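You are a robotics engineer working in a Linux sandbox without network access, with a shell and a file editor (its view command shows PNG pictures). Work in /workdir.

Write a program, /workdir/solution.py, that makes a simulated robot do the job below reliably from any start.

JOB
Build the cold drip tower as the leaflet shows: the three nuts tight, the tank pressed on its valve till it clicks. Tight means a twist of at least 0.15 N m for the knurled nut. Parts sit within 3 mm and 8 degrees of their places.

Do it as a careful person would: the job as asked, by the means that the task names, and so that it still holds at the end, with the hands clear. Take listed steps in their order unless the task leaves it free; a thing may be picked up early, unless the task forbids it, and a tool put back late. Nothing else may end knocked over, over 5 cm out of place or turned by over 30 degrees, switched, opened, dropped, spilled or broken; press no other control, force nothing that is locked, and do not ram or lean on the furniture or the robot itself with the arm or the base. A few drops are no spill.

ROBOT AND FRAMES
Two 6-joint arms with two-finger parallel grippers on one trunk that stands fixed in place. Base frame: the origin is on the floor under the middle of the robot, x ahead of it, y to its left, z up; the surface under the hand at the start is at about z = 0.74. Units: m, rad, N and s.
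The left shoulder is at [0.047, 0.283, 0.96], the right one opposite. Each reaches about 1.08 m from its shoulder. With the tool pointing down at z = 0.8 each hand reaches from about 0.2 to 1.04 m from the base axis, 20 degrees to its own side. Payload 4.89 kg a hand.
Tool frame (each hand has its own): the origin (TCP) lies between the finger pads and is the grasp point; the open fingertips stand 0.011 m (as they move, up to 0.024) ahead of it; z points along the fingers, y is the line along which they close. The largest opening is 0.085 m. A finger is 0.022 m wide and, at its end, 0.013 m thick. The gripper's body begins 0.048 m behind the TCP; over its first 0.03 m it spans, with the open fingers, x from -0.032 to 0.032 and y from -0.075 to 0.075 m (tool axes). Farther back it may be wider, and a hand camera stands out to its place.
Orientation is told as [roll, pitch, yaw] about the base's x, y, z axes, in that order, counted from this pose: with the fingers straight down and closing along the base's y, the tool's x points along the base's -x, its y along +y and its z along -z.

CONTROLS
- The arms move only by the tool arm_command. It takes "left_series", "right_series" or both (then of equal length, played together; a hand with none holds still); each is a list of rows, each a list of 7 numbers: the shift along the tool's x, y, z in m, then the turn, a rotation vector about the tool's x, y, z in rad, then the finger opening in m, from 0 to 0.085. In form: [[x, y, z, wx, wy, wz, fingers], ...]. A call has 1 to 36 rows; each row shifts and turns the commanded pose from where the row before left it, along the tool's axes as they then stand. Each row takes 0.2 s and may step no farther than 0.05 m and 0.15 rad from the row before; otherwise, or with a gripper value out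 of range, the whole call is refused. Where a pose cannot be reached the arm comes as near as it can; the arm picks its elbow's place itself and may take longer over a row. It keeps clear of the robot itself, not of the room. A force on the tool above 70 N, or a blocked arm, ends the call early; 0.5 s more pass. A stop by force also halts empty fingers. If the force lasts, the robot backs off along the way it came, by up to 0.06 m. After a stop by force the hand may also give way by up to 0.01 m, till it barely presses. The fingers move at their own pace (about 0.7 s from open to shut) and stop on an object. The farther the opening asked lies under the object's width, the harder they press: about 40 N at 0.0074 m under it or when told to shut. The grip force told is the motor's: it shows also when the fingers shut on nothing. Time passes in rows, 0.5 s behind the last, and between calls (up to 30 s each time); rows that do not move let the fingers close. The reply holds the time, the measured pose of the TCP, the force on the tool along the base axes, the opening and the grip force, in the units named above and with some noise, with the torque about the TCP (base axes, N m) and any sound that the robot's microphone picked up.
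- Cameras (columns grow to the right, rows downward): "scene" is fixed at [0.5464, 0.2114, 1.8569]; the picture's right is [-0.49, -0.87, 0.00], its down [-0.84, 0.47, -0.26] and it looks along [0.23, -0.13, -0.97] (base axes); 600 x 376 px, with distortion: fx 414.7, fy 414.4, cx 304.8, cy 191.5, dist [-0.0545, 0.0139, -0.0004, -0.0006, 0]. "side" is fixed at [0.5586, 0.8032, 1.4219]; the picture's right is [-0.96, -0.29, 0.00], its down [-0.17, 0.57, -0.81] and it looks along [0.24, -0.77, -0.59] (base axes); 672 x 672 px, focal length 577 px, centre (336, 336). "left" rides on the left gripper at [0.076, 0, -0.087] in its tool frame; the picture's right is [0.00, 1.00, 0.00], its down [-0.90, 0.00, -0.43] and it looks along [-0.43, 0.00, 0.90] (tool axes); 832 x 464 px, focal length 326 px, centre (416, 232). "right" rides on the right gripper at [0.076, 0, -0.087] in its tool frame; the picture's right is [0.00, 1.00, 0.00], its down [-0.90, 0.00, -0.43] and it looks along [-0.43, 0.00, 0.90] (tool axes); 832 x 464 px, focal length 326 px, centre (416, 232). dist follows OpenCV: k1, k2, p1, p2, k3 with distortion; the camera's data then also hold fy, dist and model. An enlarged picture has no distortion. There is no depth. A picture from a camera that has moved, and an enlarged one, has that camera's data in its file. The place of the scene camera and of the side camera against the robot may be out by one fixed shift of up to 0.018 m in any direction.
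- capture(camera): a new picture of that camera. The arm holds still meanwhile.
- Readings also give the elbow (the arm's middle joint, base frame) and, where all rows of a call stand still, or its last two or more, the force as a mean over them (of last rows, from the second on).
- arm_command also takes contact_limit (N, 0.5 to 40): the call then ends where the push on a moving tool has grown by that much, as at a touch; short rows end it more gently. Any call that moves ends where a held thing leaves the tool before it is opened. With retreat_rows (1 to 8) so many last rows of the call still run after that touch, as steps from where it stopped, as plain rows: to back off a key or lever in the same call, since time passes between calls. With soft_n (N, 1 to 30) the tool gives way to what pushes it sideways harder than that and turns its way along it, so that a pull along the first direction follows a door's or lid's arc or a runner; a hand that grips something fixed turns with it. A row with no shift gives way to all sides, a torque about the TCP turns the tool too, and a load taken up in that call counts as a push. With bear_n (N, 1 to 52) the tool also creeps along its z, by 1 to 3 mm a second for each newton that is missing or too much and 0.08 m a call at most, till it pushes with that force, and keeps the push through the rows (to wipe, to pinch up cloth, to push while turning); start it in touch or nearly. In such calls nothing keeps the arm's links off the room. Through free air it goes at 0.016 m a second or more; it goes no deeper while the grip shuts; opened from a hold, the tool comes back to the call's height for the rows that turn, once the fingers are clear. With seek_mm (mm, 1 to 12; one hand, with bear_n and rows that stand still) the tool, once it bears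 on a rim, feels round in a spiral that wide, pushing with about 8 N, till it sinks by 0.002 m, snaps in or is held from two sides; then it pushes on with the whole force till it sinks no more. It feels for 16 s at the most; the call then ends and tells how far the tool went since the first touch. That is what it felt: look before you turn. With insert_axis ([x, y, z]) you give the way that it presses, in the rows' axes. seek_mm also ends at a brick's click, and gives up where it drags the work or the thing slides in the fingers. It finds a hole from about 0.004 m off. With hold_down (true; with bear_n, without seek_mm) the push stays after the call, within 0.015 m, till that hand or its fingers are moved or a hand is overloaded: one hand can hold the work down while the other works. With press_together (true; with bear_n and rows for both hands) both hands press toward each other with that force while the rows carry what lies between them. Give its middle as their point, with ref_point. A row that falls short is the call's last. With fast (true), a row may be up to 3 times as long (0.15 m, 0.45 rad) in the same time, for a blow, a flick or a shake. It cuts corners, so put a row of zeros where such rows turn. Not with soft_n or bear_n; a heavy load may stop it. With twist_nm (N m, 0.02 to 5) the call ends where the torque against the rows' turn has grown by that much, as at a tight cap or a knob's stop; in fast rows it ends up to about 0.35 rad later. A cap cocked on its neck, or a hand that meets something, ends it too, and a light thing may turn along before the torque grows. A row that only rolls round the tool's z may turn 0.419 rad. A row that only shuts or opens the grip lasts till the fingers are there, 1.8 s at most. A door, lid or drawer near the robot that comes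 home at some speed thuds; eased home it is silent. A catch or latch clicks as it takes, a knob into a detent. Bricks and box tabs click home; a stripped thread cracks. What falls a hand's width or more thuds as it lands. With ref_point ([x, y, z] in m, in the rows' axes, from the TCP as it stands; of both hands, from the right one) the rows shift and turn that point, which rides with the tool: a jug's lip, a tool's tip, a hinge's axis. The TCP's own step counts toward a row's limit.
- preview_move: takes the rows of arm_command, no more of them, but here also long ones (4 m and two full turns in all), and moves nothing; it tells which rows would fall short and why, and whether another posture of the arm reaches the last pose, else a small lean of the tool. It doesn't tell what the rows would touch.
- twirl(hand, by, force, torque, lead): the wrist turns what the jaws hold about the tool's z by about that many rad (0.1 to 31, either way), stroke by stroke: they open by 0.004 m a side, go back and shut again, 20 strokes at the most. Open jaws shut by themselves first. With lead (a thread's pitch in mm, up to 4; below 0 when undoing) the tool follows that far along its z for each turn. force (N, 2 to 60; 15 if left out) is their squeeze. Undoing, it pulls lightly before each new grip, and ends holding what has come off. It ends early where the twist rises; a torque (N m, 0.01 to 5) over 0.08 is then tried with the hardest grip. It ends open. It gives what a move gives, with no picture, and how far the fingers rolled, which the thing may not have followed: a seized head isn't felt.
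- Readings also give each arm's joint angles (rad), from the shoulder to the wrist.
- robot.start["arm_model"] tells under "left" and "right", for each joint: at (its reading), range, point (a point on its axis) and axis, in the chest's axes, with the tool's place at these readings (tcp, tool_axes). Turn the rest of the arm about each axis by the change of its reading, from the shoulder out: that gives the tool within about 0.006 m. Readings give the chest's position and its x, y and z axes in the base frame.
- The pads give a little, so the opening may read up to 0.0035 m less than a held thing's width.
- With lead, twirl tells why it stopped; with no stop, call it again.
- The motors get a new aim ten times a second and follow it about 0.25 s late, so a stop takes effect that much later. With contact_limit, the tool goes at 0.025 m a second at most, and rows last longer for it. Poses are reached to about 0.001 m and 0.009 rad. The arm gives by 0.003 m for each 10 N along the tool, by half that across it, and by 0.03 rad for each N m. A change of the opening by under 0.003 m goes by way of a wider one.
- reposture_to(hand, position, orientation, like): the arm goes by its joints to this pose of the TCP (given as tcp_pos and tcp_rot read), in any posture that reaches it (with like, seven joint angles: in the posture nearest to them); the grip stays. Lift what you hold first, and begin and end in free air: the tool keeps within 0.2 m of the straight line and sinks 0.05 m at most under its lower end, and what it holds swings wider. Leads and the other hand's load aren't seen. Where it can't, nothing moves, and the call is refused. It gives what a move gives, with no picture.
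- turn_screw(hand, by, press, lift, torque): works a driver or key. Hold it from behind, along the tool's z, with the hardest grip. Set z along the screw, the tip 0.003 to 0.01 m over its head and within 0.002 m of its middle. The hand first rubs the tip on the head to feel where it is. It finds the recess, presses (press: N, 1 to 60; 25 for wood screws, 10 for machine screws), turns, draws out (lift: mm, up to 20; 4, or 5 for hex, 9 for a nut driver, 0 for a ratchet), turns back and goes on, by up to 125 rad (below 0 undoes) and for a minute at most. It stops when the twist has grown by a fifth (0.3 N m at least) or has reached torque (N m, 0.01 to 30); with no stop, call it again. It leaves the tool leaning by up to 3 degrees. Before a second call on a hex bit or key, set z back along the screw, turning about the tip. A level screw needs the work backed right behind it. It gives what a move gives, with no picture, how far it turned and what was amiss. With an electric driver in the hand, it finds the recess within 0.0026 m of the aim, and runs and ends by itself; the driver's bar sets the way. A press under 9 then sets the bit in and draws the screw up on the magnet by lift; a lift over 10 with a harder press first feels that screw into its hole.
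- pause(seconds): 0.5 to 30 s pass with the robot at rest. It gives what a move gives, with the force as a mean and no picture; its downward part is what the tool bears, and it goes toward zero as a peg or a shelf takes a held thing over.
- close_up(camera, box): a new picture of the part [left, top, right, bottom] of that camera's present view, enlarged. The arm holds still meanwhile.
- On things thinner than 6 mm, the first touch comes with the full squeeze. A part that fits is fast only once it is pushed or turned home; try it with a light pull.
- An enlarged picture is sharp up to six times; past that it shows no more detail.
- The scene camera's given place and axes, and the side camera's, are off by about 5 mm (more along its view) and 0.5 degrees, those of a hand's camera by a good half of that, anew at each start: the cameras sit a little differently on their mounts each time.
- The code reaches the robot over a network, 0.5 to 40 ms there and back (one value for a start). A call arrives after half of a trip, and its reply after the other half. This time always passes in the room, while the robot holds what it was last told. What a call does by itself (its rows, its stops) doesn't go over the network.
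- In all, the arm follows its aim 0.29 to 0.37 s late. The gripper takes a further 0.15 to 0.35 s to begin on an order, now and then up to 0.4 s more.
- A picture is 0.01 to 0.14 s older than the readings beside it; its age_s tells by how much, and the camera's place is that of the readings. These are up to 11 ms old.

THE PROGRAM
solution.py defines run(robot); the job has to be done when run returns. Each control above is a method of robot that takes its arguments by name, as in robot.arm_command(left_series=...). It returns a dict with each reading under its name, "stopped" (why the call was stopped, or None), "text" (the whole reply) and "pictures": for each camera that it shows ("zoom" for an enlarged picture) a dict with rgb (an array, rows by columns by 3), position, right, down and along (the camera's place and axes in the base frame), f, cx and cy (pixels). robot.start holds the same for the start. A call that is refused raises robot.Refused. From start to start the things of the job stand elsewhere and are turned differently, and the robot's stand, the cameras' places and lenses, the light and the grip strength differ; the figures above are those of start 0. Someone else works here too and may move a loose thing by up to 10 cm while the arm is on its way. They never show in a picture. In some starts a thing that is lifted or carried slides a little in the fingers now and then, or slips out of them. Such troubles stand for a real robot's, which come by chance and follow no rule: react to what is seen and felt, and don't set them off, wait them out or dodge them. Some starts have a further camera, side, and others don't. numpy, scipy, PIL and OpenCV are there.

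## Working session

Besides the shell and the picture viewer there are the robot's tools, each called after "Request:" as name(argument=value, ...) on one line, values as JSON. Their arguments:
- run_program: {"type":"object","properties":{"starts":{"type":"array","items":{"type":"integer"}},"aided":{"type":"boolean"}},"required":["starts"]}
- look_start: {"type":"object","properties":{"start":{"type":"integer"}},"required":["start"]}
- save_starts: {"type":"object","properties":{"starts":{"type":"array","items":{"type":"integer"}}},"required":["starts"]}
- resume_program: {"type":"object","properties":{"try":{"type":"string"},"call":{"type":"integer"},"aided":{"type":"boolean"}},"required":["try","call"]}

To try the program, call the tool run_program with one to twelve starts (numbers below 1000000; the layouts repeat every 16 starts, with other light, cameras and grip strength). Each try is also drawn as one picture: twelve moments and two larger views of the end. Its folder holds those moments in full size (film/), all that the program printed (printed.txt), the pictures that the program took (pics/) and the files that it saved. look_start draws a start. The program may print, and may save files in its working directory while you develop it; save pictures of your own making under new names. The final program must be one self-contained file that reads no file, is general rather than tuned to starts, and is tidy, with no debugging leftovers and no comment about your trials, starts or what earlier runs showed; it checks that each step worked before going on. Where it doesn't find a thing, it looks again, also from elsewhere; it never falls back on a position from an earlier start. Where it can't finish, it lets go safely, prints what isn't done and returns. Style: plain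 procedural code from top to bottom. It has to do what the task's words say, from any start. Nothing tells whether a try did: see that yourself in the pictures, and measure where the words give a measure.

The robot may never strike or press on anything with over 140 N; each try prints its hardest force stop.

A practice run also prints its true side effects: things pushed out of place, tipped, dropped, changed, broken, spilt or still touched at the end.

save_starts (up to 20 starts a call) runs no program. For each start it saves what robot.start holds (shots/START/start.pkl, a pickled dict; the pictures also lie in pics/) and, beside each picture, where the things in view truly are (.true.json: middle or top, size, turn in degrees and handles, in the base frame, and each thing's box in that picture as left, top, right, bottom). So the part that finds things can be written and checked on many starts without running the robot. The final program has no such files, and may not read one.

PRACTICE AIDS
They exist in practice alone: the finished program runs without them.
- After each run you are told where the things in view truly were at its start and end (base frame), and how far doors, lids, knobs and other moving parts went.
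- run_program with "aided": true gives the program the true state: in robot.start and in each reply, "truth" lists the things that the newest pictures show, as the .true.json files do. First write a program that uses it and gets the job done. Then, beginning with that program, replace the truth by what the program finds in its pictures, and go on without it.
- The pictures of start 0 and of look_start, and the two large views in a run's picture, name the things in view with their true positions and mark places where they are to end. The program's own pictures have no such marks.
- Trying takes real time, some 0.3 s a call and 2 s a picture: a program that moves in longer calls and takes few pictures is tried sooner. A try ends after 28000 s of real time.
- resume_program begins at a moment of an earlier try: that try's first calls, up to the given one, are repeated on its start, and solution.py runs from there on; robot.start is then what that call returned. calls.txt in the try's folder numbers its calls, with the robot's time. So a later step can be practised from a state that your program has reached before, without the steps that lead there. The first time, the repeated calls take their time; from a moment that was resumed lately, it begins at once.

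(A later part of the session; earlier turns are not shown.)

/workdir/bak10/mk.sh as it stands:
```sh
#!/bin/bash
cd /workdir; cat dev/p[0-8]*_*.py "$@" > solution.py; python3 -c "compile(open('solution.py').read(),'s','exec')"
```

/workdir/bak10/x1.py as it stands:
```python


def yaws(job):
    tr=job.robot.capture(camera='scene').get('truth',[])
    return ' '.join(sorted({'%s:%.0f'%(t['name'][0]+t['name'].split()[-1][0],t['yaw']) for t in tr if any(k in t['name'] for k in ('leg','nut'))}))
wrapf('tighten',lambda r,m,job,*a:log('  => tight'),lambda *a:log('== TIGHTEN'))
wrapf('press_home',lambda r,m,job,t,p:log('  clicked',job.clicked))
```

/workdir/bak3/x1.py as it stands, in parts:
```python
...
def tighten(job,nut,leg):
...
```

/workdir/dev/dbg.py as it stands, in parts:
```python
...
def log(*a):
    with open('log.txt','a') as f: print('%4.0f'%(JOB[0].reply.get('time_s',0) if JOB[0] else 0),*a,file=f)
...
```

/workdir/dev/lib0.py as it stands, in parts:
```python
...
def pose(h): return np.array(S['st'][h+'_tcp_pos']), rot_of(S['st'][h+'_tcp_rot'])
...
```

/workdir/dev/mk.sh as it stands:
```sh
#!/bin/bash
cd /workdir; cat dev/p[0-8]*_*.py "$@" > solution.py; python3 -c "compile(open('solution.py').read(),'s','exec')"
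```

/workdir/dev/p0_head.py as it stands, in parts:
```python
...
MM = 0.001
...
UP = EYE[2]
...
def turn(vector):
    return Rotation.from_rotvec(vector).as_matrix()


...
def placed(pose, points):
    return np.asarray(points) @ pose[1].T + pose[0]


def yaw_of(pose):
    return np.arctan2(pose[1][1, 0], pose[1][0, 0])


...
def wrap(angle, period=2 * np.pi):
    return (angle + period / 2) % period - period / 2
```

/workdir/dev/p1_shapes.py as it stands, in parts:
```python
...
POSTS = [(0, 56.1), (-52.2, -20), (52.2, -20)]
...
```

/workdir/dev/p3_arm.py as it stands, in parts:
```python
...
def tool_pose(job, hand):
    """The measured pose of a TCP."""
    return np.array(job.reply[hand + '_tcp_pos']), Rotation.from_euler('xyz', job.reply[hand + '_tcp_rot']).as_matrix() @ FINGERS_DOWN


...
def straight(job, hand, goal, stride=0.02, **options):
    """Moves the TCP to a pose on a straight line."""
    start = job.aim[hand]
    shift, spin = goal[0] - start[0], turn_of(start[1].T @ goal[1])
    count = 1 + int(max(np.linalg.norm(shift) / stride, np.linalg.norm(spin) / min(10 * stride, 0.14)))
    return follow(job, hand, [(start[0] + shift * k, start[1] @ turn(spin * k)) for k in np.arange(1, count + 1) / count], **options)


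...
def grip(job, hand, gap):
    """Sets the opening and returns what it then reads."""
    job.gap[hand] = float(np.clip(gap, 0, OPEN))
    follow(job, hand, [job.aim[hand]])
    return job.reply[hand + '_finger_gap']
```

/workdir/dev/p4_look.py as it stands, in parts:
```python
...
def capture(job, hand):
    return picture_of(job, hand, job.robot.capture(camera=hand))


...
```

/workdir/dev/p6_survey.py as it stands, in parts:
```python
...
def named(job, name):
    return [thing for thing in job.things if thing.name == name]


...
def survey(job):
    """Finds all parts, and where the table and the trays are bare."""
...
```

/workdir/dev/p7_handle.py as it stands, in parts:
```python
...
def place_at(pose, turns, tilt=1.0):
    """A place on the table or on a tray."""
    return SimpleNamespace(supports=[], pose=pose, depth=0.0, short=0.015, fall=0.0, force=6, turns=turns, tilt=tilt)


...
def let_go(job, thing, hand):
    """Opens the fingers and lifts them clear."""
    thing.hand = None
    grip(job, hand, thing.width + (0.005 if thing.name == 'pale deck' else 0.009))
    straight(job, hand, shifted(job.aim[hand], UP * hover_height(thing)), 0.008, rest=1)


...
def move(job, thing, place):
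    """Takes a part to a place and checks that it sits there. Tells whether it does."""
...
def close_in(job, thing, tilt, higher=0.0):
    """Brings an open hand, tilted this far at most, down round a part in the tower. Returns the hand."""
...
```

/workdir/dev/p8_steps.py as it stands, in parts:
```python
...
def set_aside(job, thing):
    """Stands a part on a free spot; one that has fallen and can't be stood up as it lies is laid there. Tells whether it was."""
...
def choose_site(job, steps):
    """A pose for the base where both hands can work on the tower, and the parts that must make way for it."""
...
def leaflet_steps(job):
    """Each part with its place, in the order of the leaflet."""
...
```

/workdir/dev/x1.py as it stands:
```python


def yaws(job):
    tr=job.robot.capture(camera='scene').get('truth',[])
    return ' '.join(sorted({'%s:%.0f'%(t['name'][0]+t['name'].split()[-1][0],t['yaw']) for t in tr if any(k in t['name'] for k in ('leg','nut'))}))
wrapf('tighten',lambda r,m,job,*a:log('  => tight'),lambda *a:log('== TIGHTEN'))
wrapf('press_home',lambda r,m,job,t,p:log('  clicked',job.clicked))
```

Request:
run_program(starts=[312,313,314,315,316,317,318,319,320,321,322,323])

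```text
start 312: the program ran to its end; ended at 1528 s after 637 calls; force stops 0; side effects: none; picture: runs/045_start312/film.png
truly, at the start (base frame, m): tower base middle [0.811, 0.115, 0.757], turned -90.0 degrees; dark leg middle [0.928, -0.085, 0.807], turned -90.0 degrees; pale leg middle [0.866, -0.085, 0.798], turned -90.0 degrees; dark leg middle [0.928, -0.165, 0.807], turned -90.0 degrees; pale leg middle [0.866, -0.165, 0.798], turned -90.0 degrees; dark leg middle [0.928, -0.245, 0.807], turned -90.0 degrees; pale leg middle [0.866, -0.245, 0.798], turned -90.0 degrees; dark deck middle [0.875, 0.43, 0.766], turned -90.0 degrees; pale deck middle [0.725, 0.43, 0.766], turned -90.0 degrees; coffee carafe middle [0.953, -0.363, 0.778], turned -92.0 degrees; filter cup middle [0.752, -0.068, 0.778], turned 1.0 degrees; filter sieve middle [0.737, 0.002, 0.767], turned 152.0 degrees; shower plate middle [0.676, 0.207, 0.751], turned 60.0 degrees; drip valve middle [0.799, -0.002, 0.761], turned -147.0 degrees; tank lid middle [0.813, -0.331, 0.751], turned -79.0 degrees; knurled nut middle [0.928, 0.203, 0.748], turned 20.0 degrees
truly, at the end (base frame, m): tower base middle [0.788, 0.14, 0.757], turned -90.0 degrees; dark leg middle [0.828, 0.14, 0.822], turned -93.0 degrees; pale leg middle [0.828, 0.14, 0.924], turned -97.0 degrees; dark leg middle [0.753, 0.192, 0.822], turned -94.0 degrees; pale leg middle [0.753, 0.192, 0.924], turned -98.0 degrees; dark leg middle [0.753, 0.088, 0.822], turned -94.0 degrees; pale leg middle [0.753, 0.088, 0.923], turned -98.0 degrees; dark deck middle [0.789, 0.14, 0.865], turned -90.0 degrees; pale deck middle [0.79, 0.14, 0.96], turned -89.0 degrees; coffee carafe middle [0.772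, 0.14, 0.798], turned -62.0 degrees; filter cup middle [0.773, 0.14, 0.878], turned 16.0 degrees; filter sieve middle [0.772, 0.14, 0.876], turned 91.0 degrees; shower plate middle [0.773, 0.14, 0.917], turned 60.0 degrees; drip valve middle [0.773, 0.139, 0.966], turned -176.0 degrees; tank lid middle [0.774, 0.139, 1.061], turned -48.0 degrees; knurled nut middle [0.753, 0.191, 0.973], turned 52.0 degrees
The base is in place.
The carafe is in place.
The dark leg is in place.
The dark leg is in place.
The dark leg is in place.
The dark deck is in place.
The cup is in place.
The sieve is in place.
The plate is in place.
The pale leg is in place.
The pale leg is in place.
The pale leg is in place.
The pale deck is in place.
The nut is in place.
The nut is in place.
The nut is in place.
The valve is in place.
The tank is in place.
The lid is in place.

start 313: the program ran to its end; ended at 1493 s after 614 calls; force stops 0; side effects: none; picture: runs/045_start313/film.png
truly, at the start (base frame, m): tower base middle [0.811, 0.015, 0.757], turned -90.0 degrees; dark leg middle [0.928, -0.185, 0.807], turned -90.0 degrees; pale leg middle [0.866, -0.185, 0.798], turned -90.0 degrees; dark leg middle [0.928, -0.265, 0.807], turned -90.0 degrees; pale leg middle [0.866, -0.265, 0.798], turned -90.0 degrees; dark leg middle [0.928, -0.345, 0.807], turned -90.0 degrees; pale leg middle [0.866, -0.345, 0.798], turned -90.0 degrees; dark deck middle [0.859, 0.343, 0.766], turned -90.0 degrees; pale deck middle [0.709, 0.343, 0.766], turned -90.0 degrees; coffee carafe middle [1.071, -0.241, 0.778], turned 30.0 degrees; filter cup middle [0.959, 0.001, 0.773], turned -106.0 degrees; filter sieve middle [0.862, -0.108, 0.767], turned 126.0 degrees; shower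 plate middle [0.823, 0.134, 0.751], turned -96.0 degrees; drip valve middle [1.001, -0.441, 0.761], turned -141.0 degrees; tank lid middle [0.674, -0.041, 0.751], turned -129.0 degrees; knurled nut middle [0.723, 0.139, 0.748], turned -15.0 degrees
truly, at the end (base frame, m): tower base middle [0.763, -0.016, 0.757], turned -90.0 degrees; dark leg middle [0.803, -0.016, 0.822], turned -91.0 degrees; pale leg middle [0.803, -0.016, 0.924], turned -94.0 degrees; dark leg middle [0.728, 0.035, 0.822], turned -94.0 degrees; pale leg middle [0.728, 0.035, 0.924], turned -99.0 degrees; dark leg middle [0.727, -0.068, 0.822], turned -94.0 degrees; pale leg middle [0.727, -0.068, 0.923], turned -98.0 degrees; dark deck middle [0.765, -0.017, 0.865], turned -90.0 degrees; pale deck middle [0.765, -0.017, 0.96], turned -90.0 degrees; coffee carafe middle [0.748, -0.016, 0.798], turned 15.0 degrees; filter cup middle [0.747, -0.016, 0.878], turned -92.0 degrees; filter sieve middle [0.748, -0.017, 0.876], turned 42.0 degrees; shower plate middle [0.747, -0.017, 0.917], turned -65.0 degrees; drip valve middle [0.748, -0.017, 0.966], turned -94.0 degrees; tank lid middle [0.748, -0.017, 1.061], turned -130.0 degrees; knurled nut middle [0.803, -0.016, 0.973], turned -28.0 degrees
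The base is in place.
The carafe is in place.
The dark leg is in place.
The dark leg is in place.
The dark leg is in place.
The dark deck is in place.
The cup is in place.
The sieve is in place.
The plate is in place.
The pale leg is in place.
The pale leg is in place.
The pale leg is in place.
The pale deck is in place.
The nut is in place.
The nut is in place.
The nut is in place.
The valve is in place.
The tank is in place.
The lid is in place.

start 314: the program ran to its end; ended at 1571 s after 700 calls; force stops 0; side effects: none; picture: runs/045_start314/film.png
truly, at the start (base frame, m): tower base middle [0.975, -0.002, 0.757], turned 13.0 degrees; dark leg middle [0.907, -0.178, 0.807], turned -90.0 degrees; pale leg middle [0.845, -0.177, 0.798], turned -90.0 degrees; dark leg middle [0.907, -0.258, 0.807], turned -90.0 degrees; pale leg middle [0.845, -0.257, 0.798], turned -90.0 degrees; dark leg middle [0.906, -0.338, 0.807], turned -90.0 degrees; pale leg middle [0.844, -0.337, 0.798], turned -90.0 degrees; dark deck middle [0.875, 0.33, 0.766], turned -90.0 degrees; pale deck middle [0.688, 0.108, 0.751], turned -92.0 degrees; coffee carafe middle [0.771, -0.49, 0.778], turned -16.0 degrees; filter cup middle [1.04, -0.3, 0.773], turned 50.0 degrees; filter sieve middle [0.752, -0.196, 0.772], turned 64.0 degrees; shower plate middle [0.661, -0.019, 0.751], turned -39.0 degrees; drip valve middle [0.892, -0.443, 0.761], turned -104.0 degrees; tank lid middle [0.668, -0.341, 0.756], turned -90.0 degrees; knurled nut middle [0.942, 0.13, 0.748], turned 133.0 degrees
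truly, at the end (base frame, m): tower base middle [0.773, -0.041, 0.757], turned -90.0 degrees; dark leg middle [0.814, -0.041, 0.822], turned -93.0 degrees; pale leg middle [0.813, -0.04, 0.924], turned -8.0 degrees; dark leg middle [0.737, 0.011, 0.822], turned -94.0 degrees; pale leg middle [0.738, 0.011, 0.923], turned -99.0 degrees; dark leg middle [0.738, -0.094, 0.822], turned -94.0 degrees; pale leg middle [0.738, -0.094, 0.924], turned -99.0 degrees; dark deck middle [0.775, -0.041, 0.865], turned -89.0 degrees; pale deck middle [0.775, -0.041, 0.96], turned -90.0 degrees; coffee carafe middle [0.757, -0.042, 0.798], turned 14.0 degrees; filter cup middle [0.757, -0.042, 0.878], turned 66.0 degrees; shower plate middle [0.756, -0.042, 0.917], turned -39.0 degrees; drip valve middle [0.758, -0.041, 0.966], turned -74.0 degrees; tank lid middle [0.758, -0.041, 1.061], turned -70.0 degrees; knurled nut middle [0.737, 0.011, 0.973], turned 98.0 degrees; knurled nut middle [0.738, -0.094, 0.973], turned -3.0 degrees
The base is in place.
The carafe is in place.
The dark leg is in place.
The dark leg is in place.
The dark leg is in place.
The dark deck is in place.
The cup is in place.
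The sieve is in place.
The plate is in place.
The pale leg is in place.
The pale leg is in place.
The pale leg is in place.
The pale deck is in place.
The nut is in place.
The nut is in place.
The nut is in place.
The valve is in place.
The tank is in place.
The lid is in place.

start 315: the program ran to its end; ended at 1483 s after 618 calls; force stops 0; side effects: none; picture: runs/045_start315/film.png
truly, at the start (base frame, m): tower base middle [0.768, 0.075, 0.757], turned 6.0 degrees; dark leg middle [0.928, -0.085, 0.807], turned -90.0 degrees; pale leg middle [0.866, -0.085, 0.798], turned -90.0 degrees; dark leg middle [0.928, -0.165, 0.807], turned -90.0 degrees; pale leg middle [0.866, -0.165, 0.798], turned -90.0 degrees; dark leg middle [0.928, -0.245, 0.807], turned -90.0 degrees; pale leg middle [0.866, -0.245, 0.798], turned -90.0 degrees; dark deck middle [0.875, 0.43, 0.766], turned -90.0 degrees; pale deck middle [0.725, 0.43, 0.766], turned -90.0 degrees; coffee carafe middle [0.785, -0.253, 0.783], turned -90.0 degrees; filter cup middle [0.695, -0.246, 0.778], turned -171.0 degrees; filter sieve middle [0.797, -0.09, 0.772], turned 26.0 degrees; shower plate middle [0.757, 0.236, 0.751], turned 178.0 degrees; drip valve middle [0.904, -0.304, 0.761], turned -50.0 degrees; tank lid middle [0.707, -0.351, 0.751], turned -23.0 degrees; knurled nut middle [0.728, 0.308, 0.753], turned 47.0 degrees
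truly, at the end (base frame, m): tower base middle [0.8, 0.091, 0.757], turned -90.0 degrees; dark leg middle [0.841, 0.092, 0.822], turned -93.0 degrees; pale leg middle [0.84, 0.092, 0.924], turned -97.0 degrees; dark leg middle [0.765, 0.143, 0.822], turned -94.0 degrees; pale leg middle [0.765, 0.143, 0.923], turned -98.0 degrees; dark leg middle [0.765, 0.039, 0.822], turned -94.0 degrees; pale leg middle [0.765, 0.039, 0.923], turned -98.0 degrees; dark deck middle [0.802, 0.091, 0.865], turned -90.0 degrees; pale deck middle [0.802, 0.092, 0.96], turned -89.0 degrees; coffee carafe middle [0.785, 0.091, 0.798], turned -60.0 degrees; filter cup middle [0.784, 0.091, 0.878], turned -141.0 degrees; filter sieve middle [0.784, 0.091, 0.876], turned 44.0 degrees; shower plate middle [0.784, 0.091, 0.916], turned -150.0 degrees; drip valve middle [0.784, 0.092, 0.966], turned -15.0 degrees; tank lid middle [0.784, 0.092, 1.061], turned 7.0 degrees; knurled nut middle [0.765, 0.039, 0.973], turned -5.0 degrees
The base is in place.
The carafe is in place.
The dark leg is in place.
The dark leg is in place.
The dark leg is in place.
The dark deck is in place.
The cup is in place.
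The sieve is in place.
The plate is in place.
The pale leg is in place.
The pale leg is in place.
The pale leg is in place.
The pale deck is in place.
The nut is in place.
The nut is in place.
The nut is in place.
The valve is in place.
The tank is in place.
The lid is in place.

start 316: the program ran to its end; ended at 1536 s after 658 calls; force stops 0; side effects: none; picture: runs/045_start316/film.png
truly, at the start (base frame, m): tower base middle [0.811, 0.015, 0.757], turned -90.0 degrees; dark leg middle [0.928, -0.185, 0.807], turned -90.0 degrees; pale leg middle [0.866, -0.185, 0.798], turned -90.0 degrees; dark leg middle [0.928, -0.265, 0.807], turned -90.0 degrees; pale leg middle [0.866, -0.265, 0.798], turned -90.0 degrees; dark leg middle [0.928, -0.345, 0.807], turned -90.0 degrees; pale leg middle [0.866, -0.345, 0.798], turned -90.0 degrees; dark deck middle [0.866, 0.333, 0.766], turned -92.0 degrees; pale deck middle [0.716, 0.338, 0.766], turned -92.0 degrees; coffee carafe middle [1.115, -0.379, 0.778], turned -117.0 degrees; filter cup middle [0.682, -0.061, 0.773], turned -37.0 degrees; filter sieve middle [0.897, -0.516, 0.767], turned -74.0 degrees; shower plate middle [0.68, 0.201, 0.756], turned -61.0 degrees; drip valve middle [0.962, 0.047, 0.761], turned -73.0 degrees; tank lid middle [0.772, -0.268, 0.756], turned -160.0 degrees; knurled nut middle [1.027, 0.065, 0.748], turned 31.0 degrees
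truly, at the end (base frame, m): tower base middle [0.776, 0.069, 0.757], turned -90.0 degrees; dark leg middle [0.816, 0.069, 0.822], turned -93.0 degrees; pale leg middle [0.816, 0.069, 0.924], turned -97.0 degrees; dark leg middle [0.74, 0.121, 0.822], turned -94.0 degrees; pale leg middle [0.74, 0.121, 0.924], turned -98.0 degrees; dark leg middle [0.74, 0.017, 0.822], turned -94.0 degrees; pale leg middle [0.74, 0.017, 0.923], turned -98.0 degrees; dark deck middle [0.777, 0.069, 0.865], turned -90.0 degrees; pale deck middle [0.777, 0.07, 0.96], turned -89.0 degrees; coffee carafe middle [0.76, 0.069, 0.798], turned -132.0 degrees; filter cup middle [0.76, 0.069, 0.878], turned 23.0 degrees; filter sieve middle [0.759, 0.07, 0.876], turned -14.0 degrees; shower plate middle [0.759, 0.069, 0.916], turned -61.0 degrees; drip valve middle [0.76, 0.069, 0.966], turned -56.0 degrees; tank lid middle [0.76, 0.069, 1.061], turned -129.0 degrees; knurled nut middle [0.74, 0.017, 0.973], turned 25.0 degrees
The base is in place.
The carafe is in place.
The dark leg is in place.
The dark leg is in place.
The dark leg is in place.
The dark deck is in place.
The cup is in place.
The sieve is in place.
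The plate is in place.
The pale leg is in place.
The pale leg is in place.
The pale leg is in place.
The pale deck is in place.
The nut is in place.
The nut is in place.
The nut is in place.
The valve is in place.
The tank is in place.
The lid is in place.

start 317: the program ran to its end; ended at 1557 s after 664 calls; force stops 0; side effects: none; picture: runs/045_start317/film.png
truly, at the start (base frame, m): tower base middle [0.679, 0.014, 0.757], turned 95.0 degrees; dark leg middle [0.928, -0.185, 0.807], turned -90.0 degrees; pale leg middle [0.866, -0.185, 0.798], turned -90.0 degrees; dark leg middle [0.928, -0.265, 0.807], turned -90.0 degrees; pale leg middle [0.866, -0.265, 0.798], turned -90.0 degrees; dark leg middle [0.928, -0.345, 0.807], turned -90.0 degrees; pale leg middle [0.866, -0.345, 0.798], turned -90.0 degrees; dark deck middle [0.875, 0.33, 0.766], turned -90.0 degrees; pale deck middle [0.725, 0.33, 0.766], turned -90.0 degrees; coffee carafe middle [0.929, -0.502, 0.778], turned 19.0 degrees; filter cup middle [0.819, 0.012, 0.773], turned 162.0 degrees; filter sieve middle [0.661, -0.449, 0.767], turned -167.0 degrees; shower plate middle [0.863, 0.095, 0.751], turned -89.0 degrees; drip valve middle [0.77, -0.458, 0.761], turned 161.0 degrees; tank lid middle [1.115, -0.306, 0.751], turned -101.0 degrees; knurled nut middle [0.845, -0.066, 0.748], turned 113.0 degrees
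truly, at the end (base frame, m): tower base middle [0.763, 0.021, 0.757], turned -90.0 degrees; dark leg middle [0.804, 0.021, 0.822], turned -93.0 degrees; pale leg middle [0.803, 0.021, 0.924], turned -97.0 degrees; dark leg middle [0.727, 0.072, 0.822], turned -93.0 degrees; pale leg middle [0.727, 0.072, 0.923], turned -98.0 degrees; dark leg middle [0.728, -0.031, 0.822], turned -94.0 degrees; pale leg middle [0.728, -0.031, 0.923], turned -98.0 degrees; dark deck middle [0.765, 0.021, 0.865], turned -90.0 degrees; pale deck middle [0.765, 0.022, 0.96], turned -89.0 degrees; coffee carafe middle [0.748, 0.021, 0.798], turned 49.0 degrees; filter cup middle [0.747, 0.021, 0.878], turned 177.0 degrees; filter sieve middle [0.746, 0.021, 0.876], turned -122.0 degrees; shower plate middle [0.747, 0.021, 0.916], turned 0.0 degrees; drip valve middle [0.748, 0.022, 0.966], turned -154.0 degrees; tank lid middle [0.747, 0.021, 1.061], turned -99.0 degrees; knurled nut middle [0.803, 0.021, 0.973], turned -7.0 degrees
The base is in place.
The carafe is in place.
The dark leg is in place.
The dark leg is in place.
The dark leg is in place.
The dark deck is in place.
The cup is in place.
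The sieve is in place.
The plate is in place.
The pale leg is in place.
The pale leg is in place.
The pale leg is in place.
The pale deck is in place.
The nut is in place.
The nut is in place.
The nut is in place.
The valve is in place.
The tank is in place.
The lid is in place.

start 318: the program ran to its end; ended at 1585 s after 640 calls; force stops 0; side effects: none; picture: runs/045_start318/film.png
truly, at the start (base frame, m): tower base middle [0.815, 0.025, 0.757], turned -99.0 degrees; dark leg middle [0.928, -0.185, 0.807], turned -90.0 degrees; pale leg middle [0.866, -0.185, 0.798], turned -90.0 degrees; dark leg middle [0.928, -0.265, 0.807], turned -90.0 degrees; pale leg middle [0.866, -0.265, 0.798], turned -90.0 degrees; dark leg middle [0.928, -0.345, 0.807], turned -90.0 degrees; pale leg middle [0.866, -0.345, 0.798], turned -90.0 degrees; dark deck middle [0.875, 0.33, 0.766], turned -90.0 degrees; pale deck middle [0.725, 0.33, 0.766], turned -90.0 degrees; coffee carafe middle [0.673, -0.063, 0.778], turned -114.0 degrees; filter cup middle [0.977, -0.039, 0.773], turned -173.0 degrees; filter sieve middle [0.62, -0.338, 0.767], turned 172.0 degrees; shower plate middle [0.672, 0.106, 0.751], turned -6.0 degrees; drip valve middle [0.79, -0.449, 0.761], turned -57.0 degrees; tank lid middle [0.744, -0.259, 0.756], turned -87.0 degrees; knurled nut middle [0.634, 0.037, 0.748], turned -97.0 degrees
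truly, at the end (base frame, m): tower base middle [0.787, 0.08, 0.757], turned -90.0 degrees; dark leg middle [0.828, 0.08, 0.822], turned -93.0 degrees; pale leg middle [0.828, 0.08, 0.923], turned -7.0 degrees; dark leg middle [0.752, 0.132, 0.822], turned -94.0 degrees; pale leg middle [0.752, 0.132, 0.923], turned -98.0 degrees; dark leg middle [0.752, 0.028, 0.822], turned -94.0 degrees; pale leg middle [0.752, 0.028, 0.923], turned -98.0 degrees; dark deck middle [0.789, 0.08, 0.865], turned -90.0 degrees; pale deck middle [0.789, 0.08, 0.96], turned -89.0 degrees; coffee carafe middle [0.772, 0.08, 0.798], turned -99.0 degrees; filter cup middle [0.772, 0.081, 0.878], turned -158.0 degrees; filter sieve middle [0.773, 0.081, 0.876], turned 170.0 degrees; shower plate middle [0.773, 0.081, 0.916], turned -7.0 degrees; drip valve middle [0.771, 0.08, 0.966], turned -14.0 degrees; tank lid middle [0.771, 0.08, 1.061], turned -56.0 degrees; knurled nut middle [0.828, 0.08, 0.973], turned -119.0 degrees
The base is in place.
The carafe is in place.
The dark leg is in place.
The dark leg is in place.
The dark leg is in place.
The dark deck is in place.
The cup is in place.
The sieve is in place.
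The plate is in place.
The pale leg is in place.
The pale leg is in place.
The pale leg is in place.
The pale deck is in place.
The nut is in place.
The nut is in place.
The nut is in place.
The valve is in place.
The tank is in place.
The lid is in place.

start 319: the program ran to its end; ended at 1563 s after 655 calls; force stops 0; side effects: none; picture: runs/045_start319/film.png
truly, at the start (base frame, m): tower base middle [0.842, 0.02, 0.757], turned -89.0 degrees; dark leg middle [0.928, -0.185, 0.807], turned -90.0 degrees; pale leg middle [0.866, -0.185, 0.798], turned -90.0 degrees; dark leg middle [0.928, -0.265, 0.807], turned -90.0 degrees; pale leg middle [0.866, -0.265, 0.798], turned -90.0 degrees; dark leg middle [0.928, -0.345, 0.807], turned -90.0 degrees; pale leg middle [0.866, -0.345, 0.798], turned -90.0 degrees; dark deck middle [0.864, 0.34, 0.766], turned -88.0 degrees; pale deck middle [0.714, 0.333, 0.766], turned -88.0 degrees; coffee carafe middle [1.0, -0.505, 0.778], turned -98.0 degrees; filter cup middle [0.681, -0.311, 0.778], turned -138.0 degrees; filter sieve middle [0.706, -0.451, 0.767], turned 97.0 degrees; shower plate middle [0.652, -0.011, 0.751], turned -68.0 degrees; drip valve middle [0.681, -0.08, 0.761], turned 33.0 degrees; tank lid middle [0.867, -0.472, 0.751], turned -20.0 degrees; knurled nut middle [0.72, 0.022, 0.748], turned -92.0 degrees
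truly, at the end (base frame, m): tower base middle [0.788, 0.079, 0.757], turned -90.0 degrees; dark leg middle [0.828, 0.079, 0.822], turned -94.0 degrees; pale leg middle [0.828, 0.079, 0.924], turned -8.0 degrees; dark leg middle [0.753, 0.131, 0.822], turned -94.0 degrees; pale leg middle [0.753, 0.131, 0.923], turned -99.0 degrees; dark leg middle [0.753, 0.027, 0.822], turned -94.0 degrees; pale leg middle [0.753, 0.027, 0.923], turned -99.0 degrees; dark deck middle [0.79, 0.079, 0.865], turned -90.0 degrees; pale deck middle [0.789, 0.08, 0.96], turned -90.0 degrees; coffee carafe middle [0.772, 0.079, 0.798], turned -53.0 degrees; filter cup middle [0.773, 0.08, 0.878], turned -108.0 degrees; filter sieve middle [0.772, 0.081, 0.876], turned 146.0 degrees; shower plate middle [0.772, 0.08, 0.916], turned -53.0 degrees; drip valve middle [0.771, 0.079, 0.966], turned 49.0 degrees; tank lid middle [0.771, 0.079, 1.061], turned 26.0 degrees; knurled nut middle [0.828, 0.079, 0.973], turned -119.0 degrees
The base is in place.
The carafe is in place.
The dark leg is in place.
The dark leg is in place.
The dark leg is in place.
The dark deck is in place.
The cup is in place.
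The sieve is in place.
The plate is in place.
The pale leg is in place.
The pale leg is in place.
The pale leg is in place.
The pale deck is in place.
The nut is in place.
The nut is in place.
The nut is in place.
The valve is in place.
The tank is in place.
The lid is in place.

start 320: the program ran to its end; ended at 1511 s after 657 calls; force stops 0; side effects: none; picture: runs/045_start320/film.png
truly, at the start (base frame, m): tower base middle [0.834, 0.031, 0.757], turned -79.0 degrees; dark leg middle [0.91, -0.179, 0.807], turned -88.0 degrees; pale leg middle [0.848, -0.181, 0.798], turned -88.0 degrees; dark leg middle [0.914, -0.258, 0.807], turned -88.0 degrees; pale leg middle [0.852, -0.261, 0.798], turned -88.0 degrees; dark leg middle [0.917, -0.338, 0.807], turned -88.0 degrees; pale leg middle [0.855, -0.341, 0.798], turned -88.0 degrees; dark deck middle [0.875, 0.33, 0.766], turned -90.0 degrees; pale deck middle [0.725, 0.33, 0.766], turned -90.0 degrees; coffee carafe middle [0.726, -0.363, 0.783], turned -49.0 degrees; filter cup middle [1.045, -0.066, 0.773], turned -162.0 degrees; filter sieve middle [0.695, -0.001, 0.767], turned -128.0 degrees; shower plate middle [0.64, 0.092, 0.751], turned 161.0 degrees; drip valve middle [0.93, -0.461, 0.761], turned -33.0 degrees; tank lid middle [0.675, -0.27, 0.756], turned 45.0 degrees; knurled nut middle [0.827, 0.209, 0.753], turned 39.0 degrees
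truly, at the end (base frame, m): tower base middle [0.787, 0.079, 0.757], turned -91.0 degrees; dark leg middle [0.827, 0.078, 0.822], turned -94.0 degrees; pale leg middle [0.827, 0.078, 0.924], turned -8.0 degrees; dark leg middle [0.752, 0.131, 0.822], turned -95.0 degrees; pale leg middle [0.752, 0.131, 0.923], turned -99.0 degrees; dark leg middle [0.751, 0.027, 0.822], turned -95.0 degrees; pale leg middle [0.751, 0.027, 0.923], turned -99.0 degrees; dark deck middle [0.788, 0.079, 0.865], turned -91.0 degrees; pale deck middle [0.789, 0.078, 0.96], turned -91.0 degrees; coffee carafe middle [0.772, 0.078, 0.798], turned -20.0 degrees; filter cup middle [0.772, 0.078, 0.878], turned -163.0 degrees; filter sieve middle [0.771, 0.078, 0.876], turned -126.0 degrees; shower plate middle [0.771, 0.077, 0.916], turned 160.0 degrees; drip valve middle [0.772, 0.078, 0.966], turned 12.0 degrees; tank lid middle [0.771, 0.078, 1.061], turned 73.0 degrees; knurled nut middle [0.752, 0.131, 0.973], turned 39.0 degrees
The base is in place.
The carafe is in place.
The dark leg is in place.
The dark leg is in place.
The dark leg is in place.
The dark deck is in place.
The cup is in place.
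The sieve is in place.
The plate is in place.
The pale leg is in place.
The pale leg is in place.
The pale leg is in place.
The pale deck is in place.
The nut is in place.
The nut is in place.
The nut is in place.
The valve is in place.
The tank is in place.
The lid is in place.

start 321: the program ran to its end; ended at 1603 s after 655 calls; force stops 0; side effects: none; picture: runs/045_start321/film.png
truly, at the start (base frame, m): tower base middle [0.842, 0.03, 0.757], turned 147.0 degrees; dark leg middle [0.928, -0.135, 0.807], turned -90.0 degrees; pale leg middle [0.866, -0.135, 0.798], turned -90.0 degrees; dark leg middle [0.928, -0.215, 0.807], turned -90.0 degrees; pale leg middle [0.866, -0.215, 0.798], turned -90.0 degrees; dark leg middle [0.928, -0.295, 0.807], turned -90.0 degrees; pale leg middle [0.866, -0.295, 0.798], turned -90.0 degrees; dark deck middle [0.875, 0.38, 0.766], turned -90.0 degrees; pale deck middle [0.725, 0.38, 0.766], turned -90.0 degrees; coffee carafe middle [1.026, -0.245, 0.778], turned -41.0 degrees; filter cup middle [0.669, -0.299, 0.778], turned 75.0 degrees; filter sieve middle [0.61, -0.095, 0.767], turned 139.0 degrees; shower plate middle [0.803, 0.19, 0.751], turned 149.0 degrees; drip valve middle [0.984, 0.01, 0.761], turned -30.0 degrees; tank lid middle [0.779, -0.304, 0.756], turned 7.0 degrees; knurled nut middle [0.971, 0.287, 0.75], turned 44.0 degrees
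truly, at the end (base frame, m): tower base middle [0.812, 0.129, 0.757], turned -90.0 degrees; dark leg middle [0.852, 0.129, 0.822], turned -94.0 degrees; pale leg middle [0.852, 0.129, 0.924], turned -97.0 degrees; dark leg middle [0.777, 0.181, 0.822], turned -94.0 degrees; pale leg middle [0.777, 0.181, 0.924], turned -98.0 degrees; dark leg middle [0.776, 0.077, 0.822], turned -94.0 degrees; pale leg middle [0.776, 0.077, 0.923], turned -98.0 degrees; dark deck middle [0.813, 0.129, 0.865], turned -90.0 degrees; pale deck middle [0.814, 0.129, 0.96], turned -89.0 degrees; coffee carafe middle [0.797, 0.129, 0.798], turned -11.0 degrees; filter cup middle [0.796, 0.129, 0.878], turned 105.0 degrees; filter sieve middle [0.796, 0.13, 0.876], turned 155.0 degrees; shower plate middle [0.795, 0.13, 0.917], turned 133.0 degrees; drip valve middle [0.797, 0.129, 0.966], turned -16.0 degrees; tank lid middle [0.796, 0.129, 1.061], turned 37.0 degrees; knurled nut middle [0.776, 0.077, 0.973], turned 7.0 degrees
The base is in place.
The carafe is in place.
The dark leg is in place.
The dark leg is in place.
The dark leg is in place.
The dark deck is in place.
The cup is in place.
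The sieve is in place.
The plate is in place.
The pale leg is in place.
The pale leg is in place.
The pale leg is in place.
The pale deck is in place.
The nut is in place.
The nut is in place.
The nut is in place.
The valve is in place.
The tank is in place.
The lid is in place.

start 322: the program ran to its end; ended at 1412 s after 597 calls; force stops 0; side effects: none; picture: runs/045_start322/film.png
truly, at the start (base frame, m): tower base middle [0.858, 0.033, 0.757], turned -50.0 degrees; dark leg middle [0.928, -0.185, 0.807], turned -90.0 degrees; pale leg middle [0.866, -0.185, 0.798], turned -90.0 degrees; dark leg middle [0.928, -0.265, 0.807], turned -90.0 degrees; pale leg middle [0.866, -0.265, 0.798], turned -90.0 degrees; dark leg middle [0.928, -0.345, 0.807], turned -90.0 degrees; pale leg middle [0.866, -0.345, 0.798], turned -90.0 degrees; dark deck middle [0.894, 0.325, 0.766], turned -89.0 degrees; pale deck middle [0.745, 0.322, 0.766], turned -89.0 degrees; coffee carafe middle [0.785, -0.353, 0.783], turned -90.0 degrees; filter cup middle [1.099, -0.274, 0.773], turned -12.0 degrees; filter sieve middle [0.814, -0.497, 0.767], turned -57.0 degrees; shower plate middle [0.683, 0.087, 0.751], turned 160.0 degrees; drip valve middle [0.67, -0.094, 0.761], turned 133.0 degrees; tank lid middle [0.724, -0.25, 0.756], turned 37.0 degrees; knurled nut middle [0.68, -0.003, 0.748], turned 11.0 degrees
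truly, at the end (base frame, m): tower base middle [0.789, 0.067, 0.757], turned -90.0 degrees; dark leg middle [0.829, 0.067, 0.822], turned -93.0 degrees; pale leg middle [0.828, 0.068, 0.924], turned -98.0 degrees; dark leg middle [0.753, 0.119, 0.822], turned -94.0 degrees; pale leg middle [0.753, 0.119, 0.923], turned -99.0 degrees; dark leg middle [0.753, 0.015, 0.822], turned -94.0 degrees; pale leg middle [0.753, 0.015, 0.923], turned -99.0 degrees; dark deck middle [0.79, 0.067, 0.865], turned -90.0 degrees; pale deck middle [0.79, 0.066, 0.96], turned -90.0 degrees; coffee carafe middle [0.773, 0.067, 0.798], turned -60.0 degrees; filter cup middle [0.773, 0.067, 0.878], turned 3.0 degrees; filter sieve middle [0.773, 0.066, 0.876], turned -15.0 degrees; shower plate middle [0.773, 0.066, 0.917], turned 160.0 degrees; drip valve middle [0.773, 0.066, 0.966], turned 149.0 degrees; tank lid middle [0.772, 0.066, 1.061], turned 67.0 degrees; knurled nut middle [0.753, 0.119, 0.973], turned -60.0 degrees
The base is in place.
The carafe is in place.
The dark leg is in place.
The dark leg is in place.
The dark leg is in place.
The dark deck is in place.
The cup is in place.
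The sieve is in place.
The plate is in place.
The pale leg is in place.
The pale leg is in place.
The pale leg is in place.
The pale deck is in place.
The nut is in place.
The nut is in place.
The nut is in place.
The valve is in place.
The tank is in place.
The lid is in place.

start 323: the program ran to its end; ended at 1564 s after 686 calls; force stops 0; side effects: none; picture: runs/045_start323/film.png
truly, at the start (base frame, m): tower base middle [0.842, 0.006, 0.757], turned 160.0 degrees; dark leg middle [0.928, -0.185, 0.807], turned -90.0 degrees; pale leg middle [0.866, -0.185, 0.798], turned -90.0 degrees; dark leg middle [0.928, -0.265, 0.807], turned -90.0 degrees; pale leg middle [0.866, -0.265, 0.798], turned -90.0 degrees; dark leg middle [0.928, -0.345, 0.807], turned -90.0 degrees; pale leg middle [0.866, -0.345, 0.798], turned -90.0 degrees; dark deck middle [0.875, 0.33, 0.766], turned -90.0 degrees; pale deck middle [0.725, 0.33, 0.766], turned -90.0 degrees; coffee carafe middle [0.774, -0.285, 0.783], turned 19.0 degrees; filter cup middle [1.032, -0.421, 0.773], turned 152.0 degrees; filter sieve middle [0.788, -0.505, 0.767], turned 34.0 degrees; shower plate middle [0.738, 0.207, 0.756], turned 127.0 degrees; drip valve middle [0.682, -0.006, 0.761], turned -151.0 degrees; tank lid middle [0.641, -0.429, 0.751], turned -149.0 degrees; knurled nut middle [0.798, 0.142, 0.748], turned -89.0 degrees
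truly, at the end (base frame, m): tower base middle [0.789, 0.068, 0.757], turned -90.0 degrees; dark leg middle [0.829, 0.068, 0.822], turned -93.0 degrees; pale leg middle [0.829, 0.069, 0.924], turned -97.0 degrees; dark leg middle [0.753, 0.12, 0.822], turned -94.0 degrees; pale leg middle [0.753, 0.12, 0.924], turned -98.0 degrees; dark leg middle [0.753, 0.016, 0.822], turned -94.0 degrees; pale leg middle [0.753, 0.016, 0.923], turned -98.0 degrees; dark deck middle [0.79, 0.068, 0.865], turned -90.0 degrees; pale deck middle [0.79, 0.069, 0.96], turned -89.0 degrees; coffee carafe middle [0.773, 0.068, 0.798], turned 49.0 degrees; filter cup middle [0.772, 0.068, 0.878], turned -163.0 degrees; filter sieve middle [0.772, 0.069, 0.876], turned 74.0 degrees; shower plate middle [0.772, 0.068, 0.916], turned 143.0 degrees; drip valve middle [0.773, 0.068, 0.966], turned -149.0 degrees; tank lid middle [0.772, 0.068, 1.061], turned -103.0 degrees; knurled nut middle [0.753, 0.12, 0.973], turned 173.0 degrees
The base is in place.
The carafe is in place.
The dark leg is in place.
The dark leg is in place.
The dark leg is in place.
The dark deck is in place.
The cup is in place.
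The sieve is in place.
The plate is in place.
The pale leg is in place.
The pale leg is in place.
The pale leg is in place.
The pale deck is in place.
The nut is in place.
The nut is in place.
The nut is in place.
The valve is in place.
The tank is in place.
The lid is in place.
```

```bash
cd /workdir/dev; cat > rs5.py <<'E'


def tr(job):
    t=job.robot.capture(camera='scene').get('truth',[])+job.robot.capture(camera='left').get('truth',[])+job.robot.capture(camera='right').get('truth',[])
    base=job.things[0]
    return ' '.join(sorted({'%s@%d:%.1f'%(x['name'][0]+x['name'].split()[-1][0],np.argmin([np.linalg.norm(placed(base.pose,np.array([*p,0])*MM)[:2]-x['centre'][:2]) for p in POSTS]),x['yaw']) for x in t if any(k in x['name'] for k in ('leg','nut','pale deck')) and np.linalg.norm(base.pose[0][:2]-x['centre'][:2])<0.08}))
def roll(job,hand,by,tag,**k):
    y0=yaw_of(tool_pose(job,hand))
    r=straight(job,hand,(job.aim[hand][0],turn(UP*by)@job.aim[hand][1]),0.002,rest=3,**k)
    log('  ',tag,'%.3f'%by,'went %.1f'%np.degrees(wrap(yaw_of(tool_pose(job,hand))-y0)),'T',job.reply[hand+'_wrist_torque'],'F',job.reply[hand+'_wrist_force'],job.reply[hand+'_finger_force'],r)
def build(job):
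    survey(job)
    base, steps = job.things[0], leaflet_steps(job)
    job.site, awkward = choose_site(job, steps)
    n=0
    for thing, place in [(base, place_at(job.site, 1))] + steps:
        if thing.name in ('carafe','cup','sieve','plate','valve','tank','lid'): continue
        awkward = [other for other in awkward if other is not thing and not set_aside(job, other)]
        for attempt in range(6):
            if move(job, thing, place): break
            set_aside(job, thing)
        if thing.name == 'nut':
            log('before',tr(job))
            tighten(job, thing, named(job, 'pale deck')[0])
            log('tight',tr(job))
            hand=close_in(job,thing,0,0); grip(job,hand,thing.width-0.011); roll(job,hand,0,'held'); log('held',tr(job))
            if n==0:
                for k in range(8):
                    roll(job,hand,0.03,'back')
                    if k%2: log('     ',tr(job))
                for k in range(12):
                    roll(job,hand,-0.03,'fwd')
                    if k%2: log('     ',tr(job))
                    if abs(job.reply[hand+'_wrist_torque'][2])>0.25: break
            else:
                roll(job,hand,0.1,'back',twist_nm=0.07); log('     ',tr(job))
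            let_go(job,thing,hand); log('free',tr(job))
            n+=1
        thing.built = True
E
cd ..; dev/mk.sh dev/dbg.py dev/x1.py dev/rs5.py
```

```text
(no output)
```

Request:
run_program(starts=[310], aided=true)

```text
start 310: the program ran to its end; ended at 1345 s after 586 calls; force stops 0; side effects: none; picture: runs/046_start310/film.png
truly, at the start (base frame, m): tower base middle [0.822, -0.028, 0.757], turned -78.0 degrees; dark leg middle [0.928, -0.185, 0.807], turned -90.0 degrees; pale leg middle [0.866, -0.185, 0.798], turned -90.0 degrees; dark leg middle [0.928, -0.265, 0.807], turned -90.0 degrees; pale leg middle [0.866, -0.265, 0.798], turned -90.0 degrees; dark leg middle [0.928, -0.345, 0.807], turned -90.0 degrees; pale leg middle [0.866, -0.345, 0.798], turned -90.0 degrees; dark deck middle [0.861, 0.341, 0.766], turned -90.0 degrees; pale deck middle [0.711, 0.342, 0.766], turned -90.0 degrees; coffee carafe middle [0.761, -0.3, 0.783], turned -64.0 degrees; filter cup middle [0.683, -0.078, 0.773], turned 162.0 degrees; filter sieve middle [0.815, -0.175, 0.772], turned -22.0 degrees; shower plate middle [0.662, 0.12, 0.751], turned 179.0 degrees; drip valve middle [0.734, -0.218, 0.766], turned -66.0 degrees; tank lid middle [0.718, -0.446, 0.751], turned 4.0 degrees; knurled nut middle [0.985, 0.362, 0.748], turned -12.0 degrees
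truly, at the end (base frame, m): tower base middle [0.802, 0.093, 0.757], turned -90.0 degrees; dark leg middle [0.842, 0.093, 0.822], turned -93.0 degrees; pale leg middle [0.842, 0.093, 0.924], turned -7.0 degrees; dark leg middle [0.766, 0.144, 0.822], turned -93.0 degrees; pale leg middle [0.767, 0.144, 0.924], turned -97.0 degrees; dark leg middle [0.766, 0.04, 0.822], turned -94.0 degrees; pale leg middle [0.767, 0.04, 0.924], turned -99.0 degrees; dark deck middle [0.803, 0.092, 0.865], turned -90.0 degrees; pale deck middle [0.804, 0.093, 0.96], turned -89.0 degrees; coffee carafe middle [0.761, -0.3, 0.783], turned -64.0 degrees; filter cup middle [0.772, -0.084, 0.773], turned 164.0 degrees; filter sieve middle [0.815, -0.175, 0.772], turned -22.0 degrees; shower plate middle [0.662, 0.12, 0.751], turned 179.0 degrees; drip valve middle [0.734, -0.218, 0.766], turned -66.0 degrees; tank lid middle [0.718, -0.446, 0.751], turned 4.0 degrees; knurled nut middle [0.842, 0.093, 0.973], turned -60.0 degrees
```

```bash
cd /workdir; cp dev/final2.txt solution.py; grep -E "before|tight|held|back|fwd|free|@|TW|rror" runs/046_start310/log.txt | grep -v lower | cut -c1-200
```

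```text
 608 before dl@0:-92.0 dl@1:-90.0 dl@2:-90.0 kn@0:-29.0 pd@0:-90.0 pl@0:-4.0 pl@1:-90.0 pl@2:-89.0
 686     TW l [841.3 91.5 999.9] F [-1.0, 0.2, -0.5] T [0.03, 0.01, 0.01] gap 0.0344 0.0 ['fingers rolled: 18.326', 'strokes: 7']
 750     TW l [841.0 92.9 999.0] F [0.6, -0.2, 0.3] T [0.03, 0.0, -0.04] gap 0.036 0.0 ['fingers rolled: 15.708', 'strokes: 6']
 786     TW l [841.6 92.6 999.1] F [0.1, 0.7, -0.4] T [0.01, 0.02, 0.01] gap 0.0364 0.0 ['fingers rolled: 4.608', 'strokes: 4', 'stopped: the twist at the wrist rose to the torque asked for']
 793   => tight
 793 tight dl@0:-94.0 dl@1:-91.0 dl@2:-91.0 kn@0:-60.0 pd@0:-89.0 pl@0:-7.0 pl@1:-91.0 pl@2:-90.0
 805    held 0.000 went 0.0 T [0.03, -0.01, 0.01] F [0.8, -0.8, 0.9] 38.0 None
 805 held dl@0:-94.0 dl@1:-91.0 dl@2:-91.0 kn@0:-60.0 pd@0:-89.0 pl@0:-7.0 pl@1:-91.0 pl@2:-91.0
 807    back 0.030 went 1.8 T [0.02, -0.03, -0.01] F [0.1, -0.1, 0.4] 37.8 None
 808    back 0.030 went 1.7 T [-0.04, 0.1, 0.01] F [-0.1, 0.2, 0.8] 37.7 None
 808       dl@0:-93.0 dl@1:-90.0 dl@2:-90.0 kn@0:-57.0 pd@0:-86.0 pl@0:-4.0 pl@1:-90.0 pl@2:-90.0
 810    back 0.030 went 1.7 T [0.01, 0.1, -0.05] F [0.4, 0.8, 0.2] 38.0 None
 812    back 0.030 went 1.8 T [0.05, 0.05, -0.05] F [0.1, 1.1, 0.3] 37.7 None
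 812       dl@0:-91.0 dl@1:-90.0 dl@2:-90.0 kn@0:-53.0 pd@0:-82.0 pl@0:0.0 pl@1:-89.0 pl@2:-90.0
 813    back 0.030 went 1.8 T [0.02, 0.01, -0.05] F [0.0, 0.8, -0.2] 37.6 None
 815    back 0.030 went 1.6 T [0.01, 0.0, -0.09] F [0.1, 0.1, 1.4] 37.3 None
 815       dl@0:-89.0 dl@1:-89.0 dl@2:-89.0 kn@0:-50.0 pd@0:-79.0 pl@0:3.0 pl@1:-88.0 pl@2:-89.0
 817    back 0.030 went 1.5 T [0.0, 0.05, -0.1] F [0.8, -0.7, 1.0] 37.7 None
 818    back 0.030 went 1.8 T [-0.03, 0.09, -0.11] F [1.7, 0.7, 2.6] 37.5 None
 818       dl@0:-87.0 dl@1:-89.0 dl@2:-88.0 kn@0:-47.0 pd@0:-76.0 pl@0:6.0 pl@1:-88.0 pl@2:-89.0
 820    fwd -0.030 went -1.4 T [0.04, 0.01, -0.07] F [0.5, 0.4, 3.0] 37.6 None
 822    fwd -0.030 went -1.7 T [0.0, -0.06, 0.0] F [0.1, 0.1, 0.4] 37.9 None
 822       dl@0:-88.0 dl@1:-90.0 dl@2:-89.0 kn@0:-50.0 pd@0:-80.0 pl@0:2.0 pl@1:-90.0 pl@2:-89.0
 824    fwd -0.030 went -1.7 T [-0.02, -0.06, -0.03] F [0.7, 0.6, -0.6] 37.6 None
 825    fwd -0.030 went -1.7 T [0.02, -0.06, 0.02] F [0.9, 0.5, -0.5] 37.8 None
 825       dl@0:-90.0 dl@1:-90.0 dl@2:-89.0 kn@0:-54.0 pd@0:-83.0 pl@0:-1.0 pl@1:-91.0 pl@2:-89.0
 827    fwd -0.030 went -1.8 T [0.0, -0.12, 0.02] F [0.6, 0.2, 0.2] 38.0 None
 829    fwd -0.030 went -1.6 T [0.0, -0.07, 0.02] F [0.5, 1.2, -0.3] 37.4 None
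 829       dl@0:-91.0 dl@1:-91.0 dl@2:-89.0 kn@0:-57.0 pd@0:-86.0 pl@0:-4.0 pl@1:-92.0 pl@2:-90.0
 830    fwd -0.030 went -1.6 T [0.04, -0.1, 0.0] F [0.3, -0.2, -1.8] 38.0 None
 832    fwd -0.030 went -1.9 T [0.01, -0.11, 0.03] F [0.8, 0.1, 0.1] 37.6 None
 832       dl@0:-94.0 dl@1:-91.0 dl@2:-90.0 kn@0:-60.0 pd@0:-90.0 pl@0:-8.0 pl@1:-92.0 pl@2:-90.0
 834    fwd -0.030 went -1.6 T [-0.01, -0.1, 0.05] F [1.0, 0.5, -1.6] 37.3 None
 836    fwd -0.030 went -1.7 T [0.04, -0.12, 0.03] F [0.1, 0.1, 0.9] 37.5 None
 836       dl@0:-95.0 dl@1:-90.0 dl@2:-90.0 kn@0:-64.0 pd@0:-93.0 pl@0:-11.0 pl@1:-91.0 pl@2:-90.0
 837    fwd -0.030 went -1.6 T [0.03, 0.0, 0.12] F [0.1, 0.0, 1.6] 37.9 None
 839    fwd -0.030 went -1.8 T [-0.02, 0.04, 0.19] F [0.9, -0.1, 0.8] 38.1 None
 839       dl@0:-96.0 dl@1:-91.0 dl@2:-90.0 kn@0:-67.0 pd@0:-96.0 pl@0:-14.0 pl@1:-91.0 pl@2:-91.0
 842 free dl@0:-93.0 dl@1:-90.0 dl@2:-89.0 kn@0:-60.0 pd@0:-89.0 pl@0:-7.0 pl@1:-90.0 pl@2:-89.0
 891 before dl@0:-93.0 dl@1:-89.0 dl@2:-89.0 kn@0:-60.0 pd@0:-89.0 pl@0:-7.0 pl@1:-89.0 pl@2:-89.0
 968     TW l [765.6 143.9 998.5] F [0.6, 0.6, 0.1] T [0.0, 0.01, -0.02] gap 0.035 0.1 ['fingers rolled: 18.326', 'strokes: 7']
1030     TW l [766.6 143.4 996.5] F [-0.3, 0.1, -0.1] T [0.03, 0.0, 0.0] gap 0.0343 0.1 ['fingers rolled: 15.708', 'strokes: 6']
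1066     TW l [767.5 143.6 996.9] F [0.1, 0.9, -0.3] T [0.0, -0.01, 0.02] gap 0.0334 0.1 ['fingers rolled: 4.381', 'strokes: 4', 'stopped: the twist at the wrist rose to the torque asked for']
1073   => tight
1073 tight dl@0:-92.0 dl@1:-92.0 dl@2:-90.0 kn@0:-59.0 pd@0:-88.0 pl@0:-7.0 pl@1:-96.0 pl@2:-92.0
1091    held 0.000 went 0.0 T [0.0, -0.01, 0.01] F [-0.1, -0.1, 0.0] 38.2 None
1091 held dl@0:-93.0 dl@1:-92.0 dl@2:-90.0 kn@0:-59.0 pd@0:-89.0 pl@0:-7.0 pl@1:-96.0 pl@2:-92.0
1092    back 0.100 went 0.8 T [0.03, 0.01, -0.01] F [0.3, -1.3, 0.4] 37.8 stopped in row 3 (left hand): the torque grew by the amount asked; the commanded pose is now the measured one
1092       dl@0:-92.0 dl@1:-92.0 dl@2:-90.0 kn@0:-59.0 pd@0:-88.0 pl@0:-6.0 pl@1:-96.0 pl@2:-91.0
1095 free dl@0:-92.0 dl@1:-92.0 dl@2:-90.0 kn@0:-59.0 pd@0:-88.0 pl@0:-6.0 pl@1:-96.0 pl@2:-92.0
1139 before dl@0:-93.0 dl@1:-92.0 dl@2:-91.0 kn@0:-59.0 pd@0:-89.0 pl@0:-7.0 pl@1:-96.0 pl@2:-92.0
1217     TW l [766.4 39.1 999.5] F [0.2, -0.7, -0.2] T [0.0, 0.02, -0.02] gap 0.0342 0.0 ['fingers rolled: 18.326', 'strokes: 7']
1281     TW l [766.2 40.2 998.1] F [-0.6, -1.0, 0.0] T [-0.03, -0.01, -0.05] gap 0.0342 0.0 ['fingers rolled: 15.882', 'strokes: 6']
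1317     TW l [766.9 40.2 997.7] F [-0.7, 0.9, 0.4] T [0.02, -0.04, 0.0] gap 0.0337 0.1 ['fingers rolled: 4.032', 'strokes: 4', 'stopped: the twist at the wrist rose to the torque asked for']
1324   => tight
1324 tight dl@0:-92.0 dl@1:-93.0 dl@2:-94.0 kn@0:-59.0 pd@0:-89.0 pl@0:-7.0 pl@1:-96.0 pl@2:-98.0
1337    held 0.000 went 0.0 T [0.04, -0.03, 0.0] F [-0.7, 0.4, 0.3] 35.3 None
1337 held dl@0:-93.0 dl@1:-93.0 dl@2:-94.0 kn@0:-60.0 pd@0:-89.0 pl@0:-7.0 pl@1:-97.0 pl@2:-99.0
1338    back 0.100 went 1.4 T [0.03, 0.07, 0.1] F [-0.8, 0.0, 0.6] 34.6 stopped in row 3 (left hand): the torque grew by the amount asked; the commanded pose is now the measured one
1338       dl@0:-93.0 dl@1:-93.0 dl@2:-94.0 kn@0:-60.0 pd@0:-89.0 pl@0:-7.0 pl@1:-97.0 pl@2:-99.0
1342 free dl@0:-93.0 dl@1:-93.0 dl@2:-94.0 kn@0:-60.0 pd@0:-89.0 pl@0:-7.0 pl@1:-97.0 pl@2:-99.0
```

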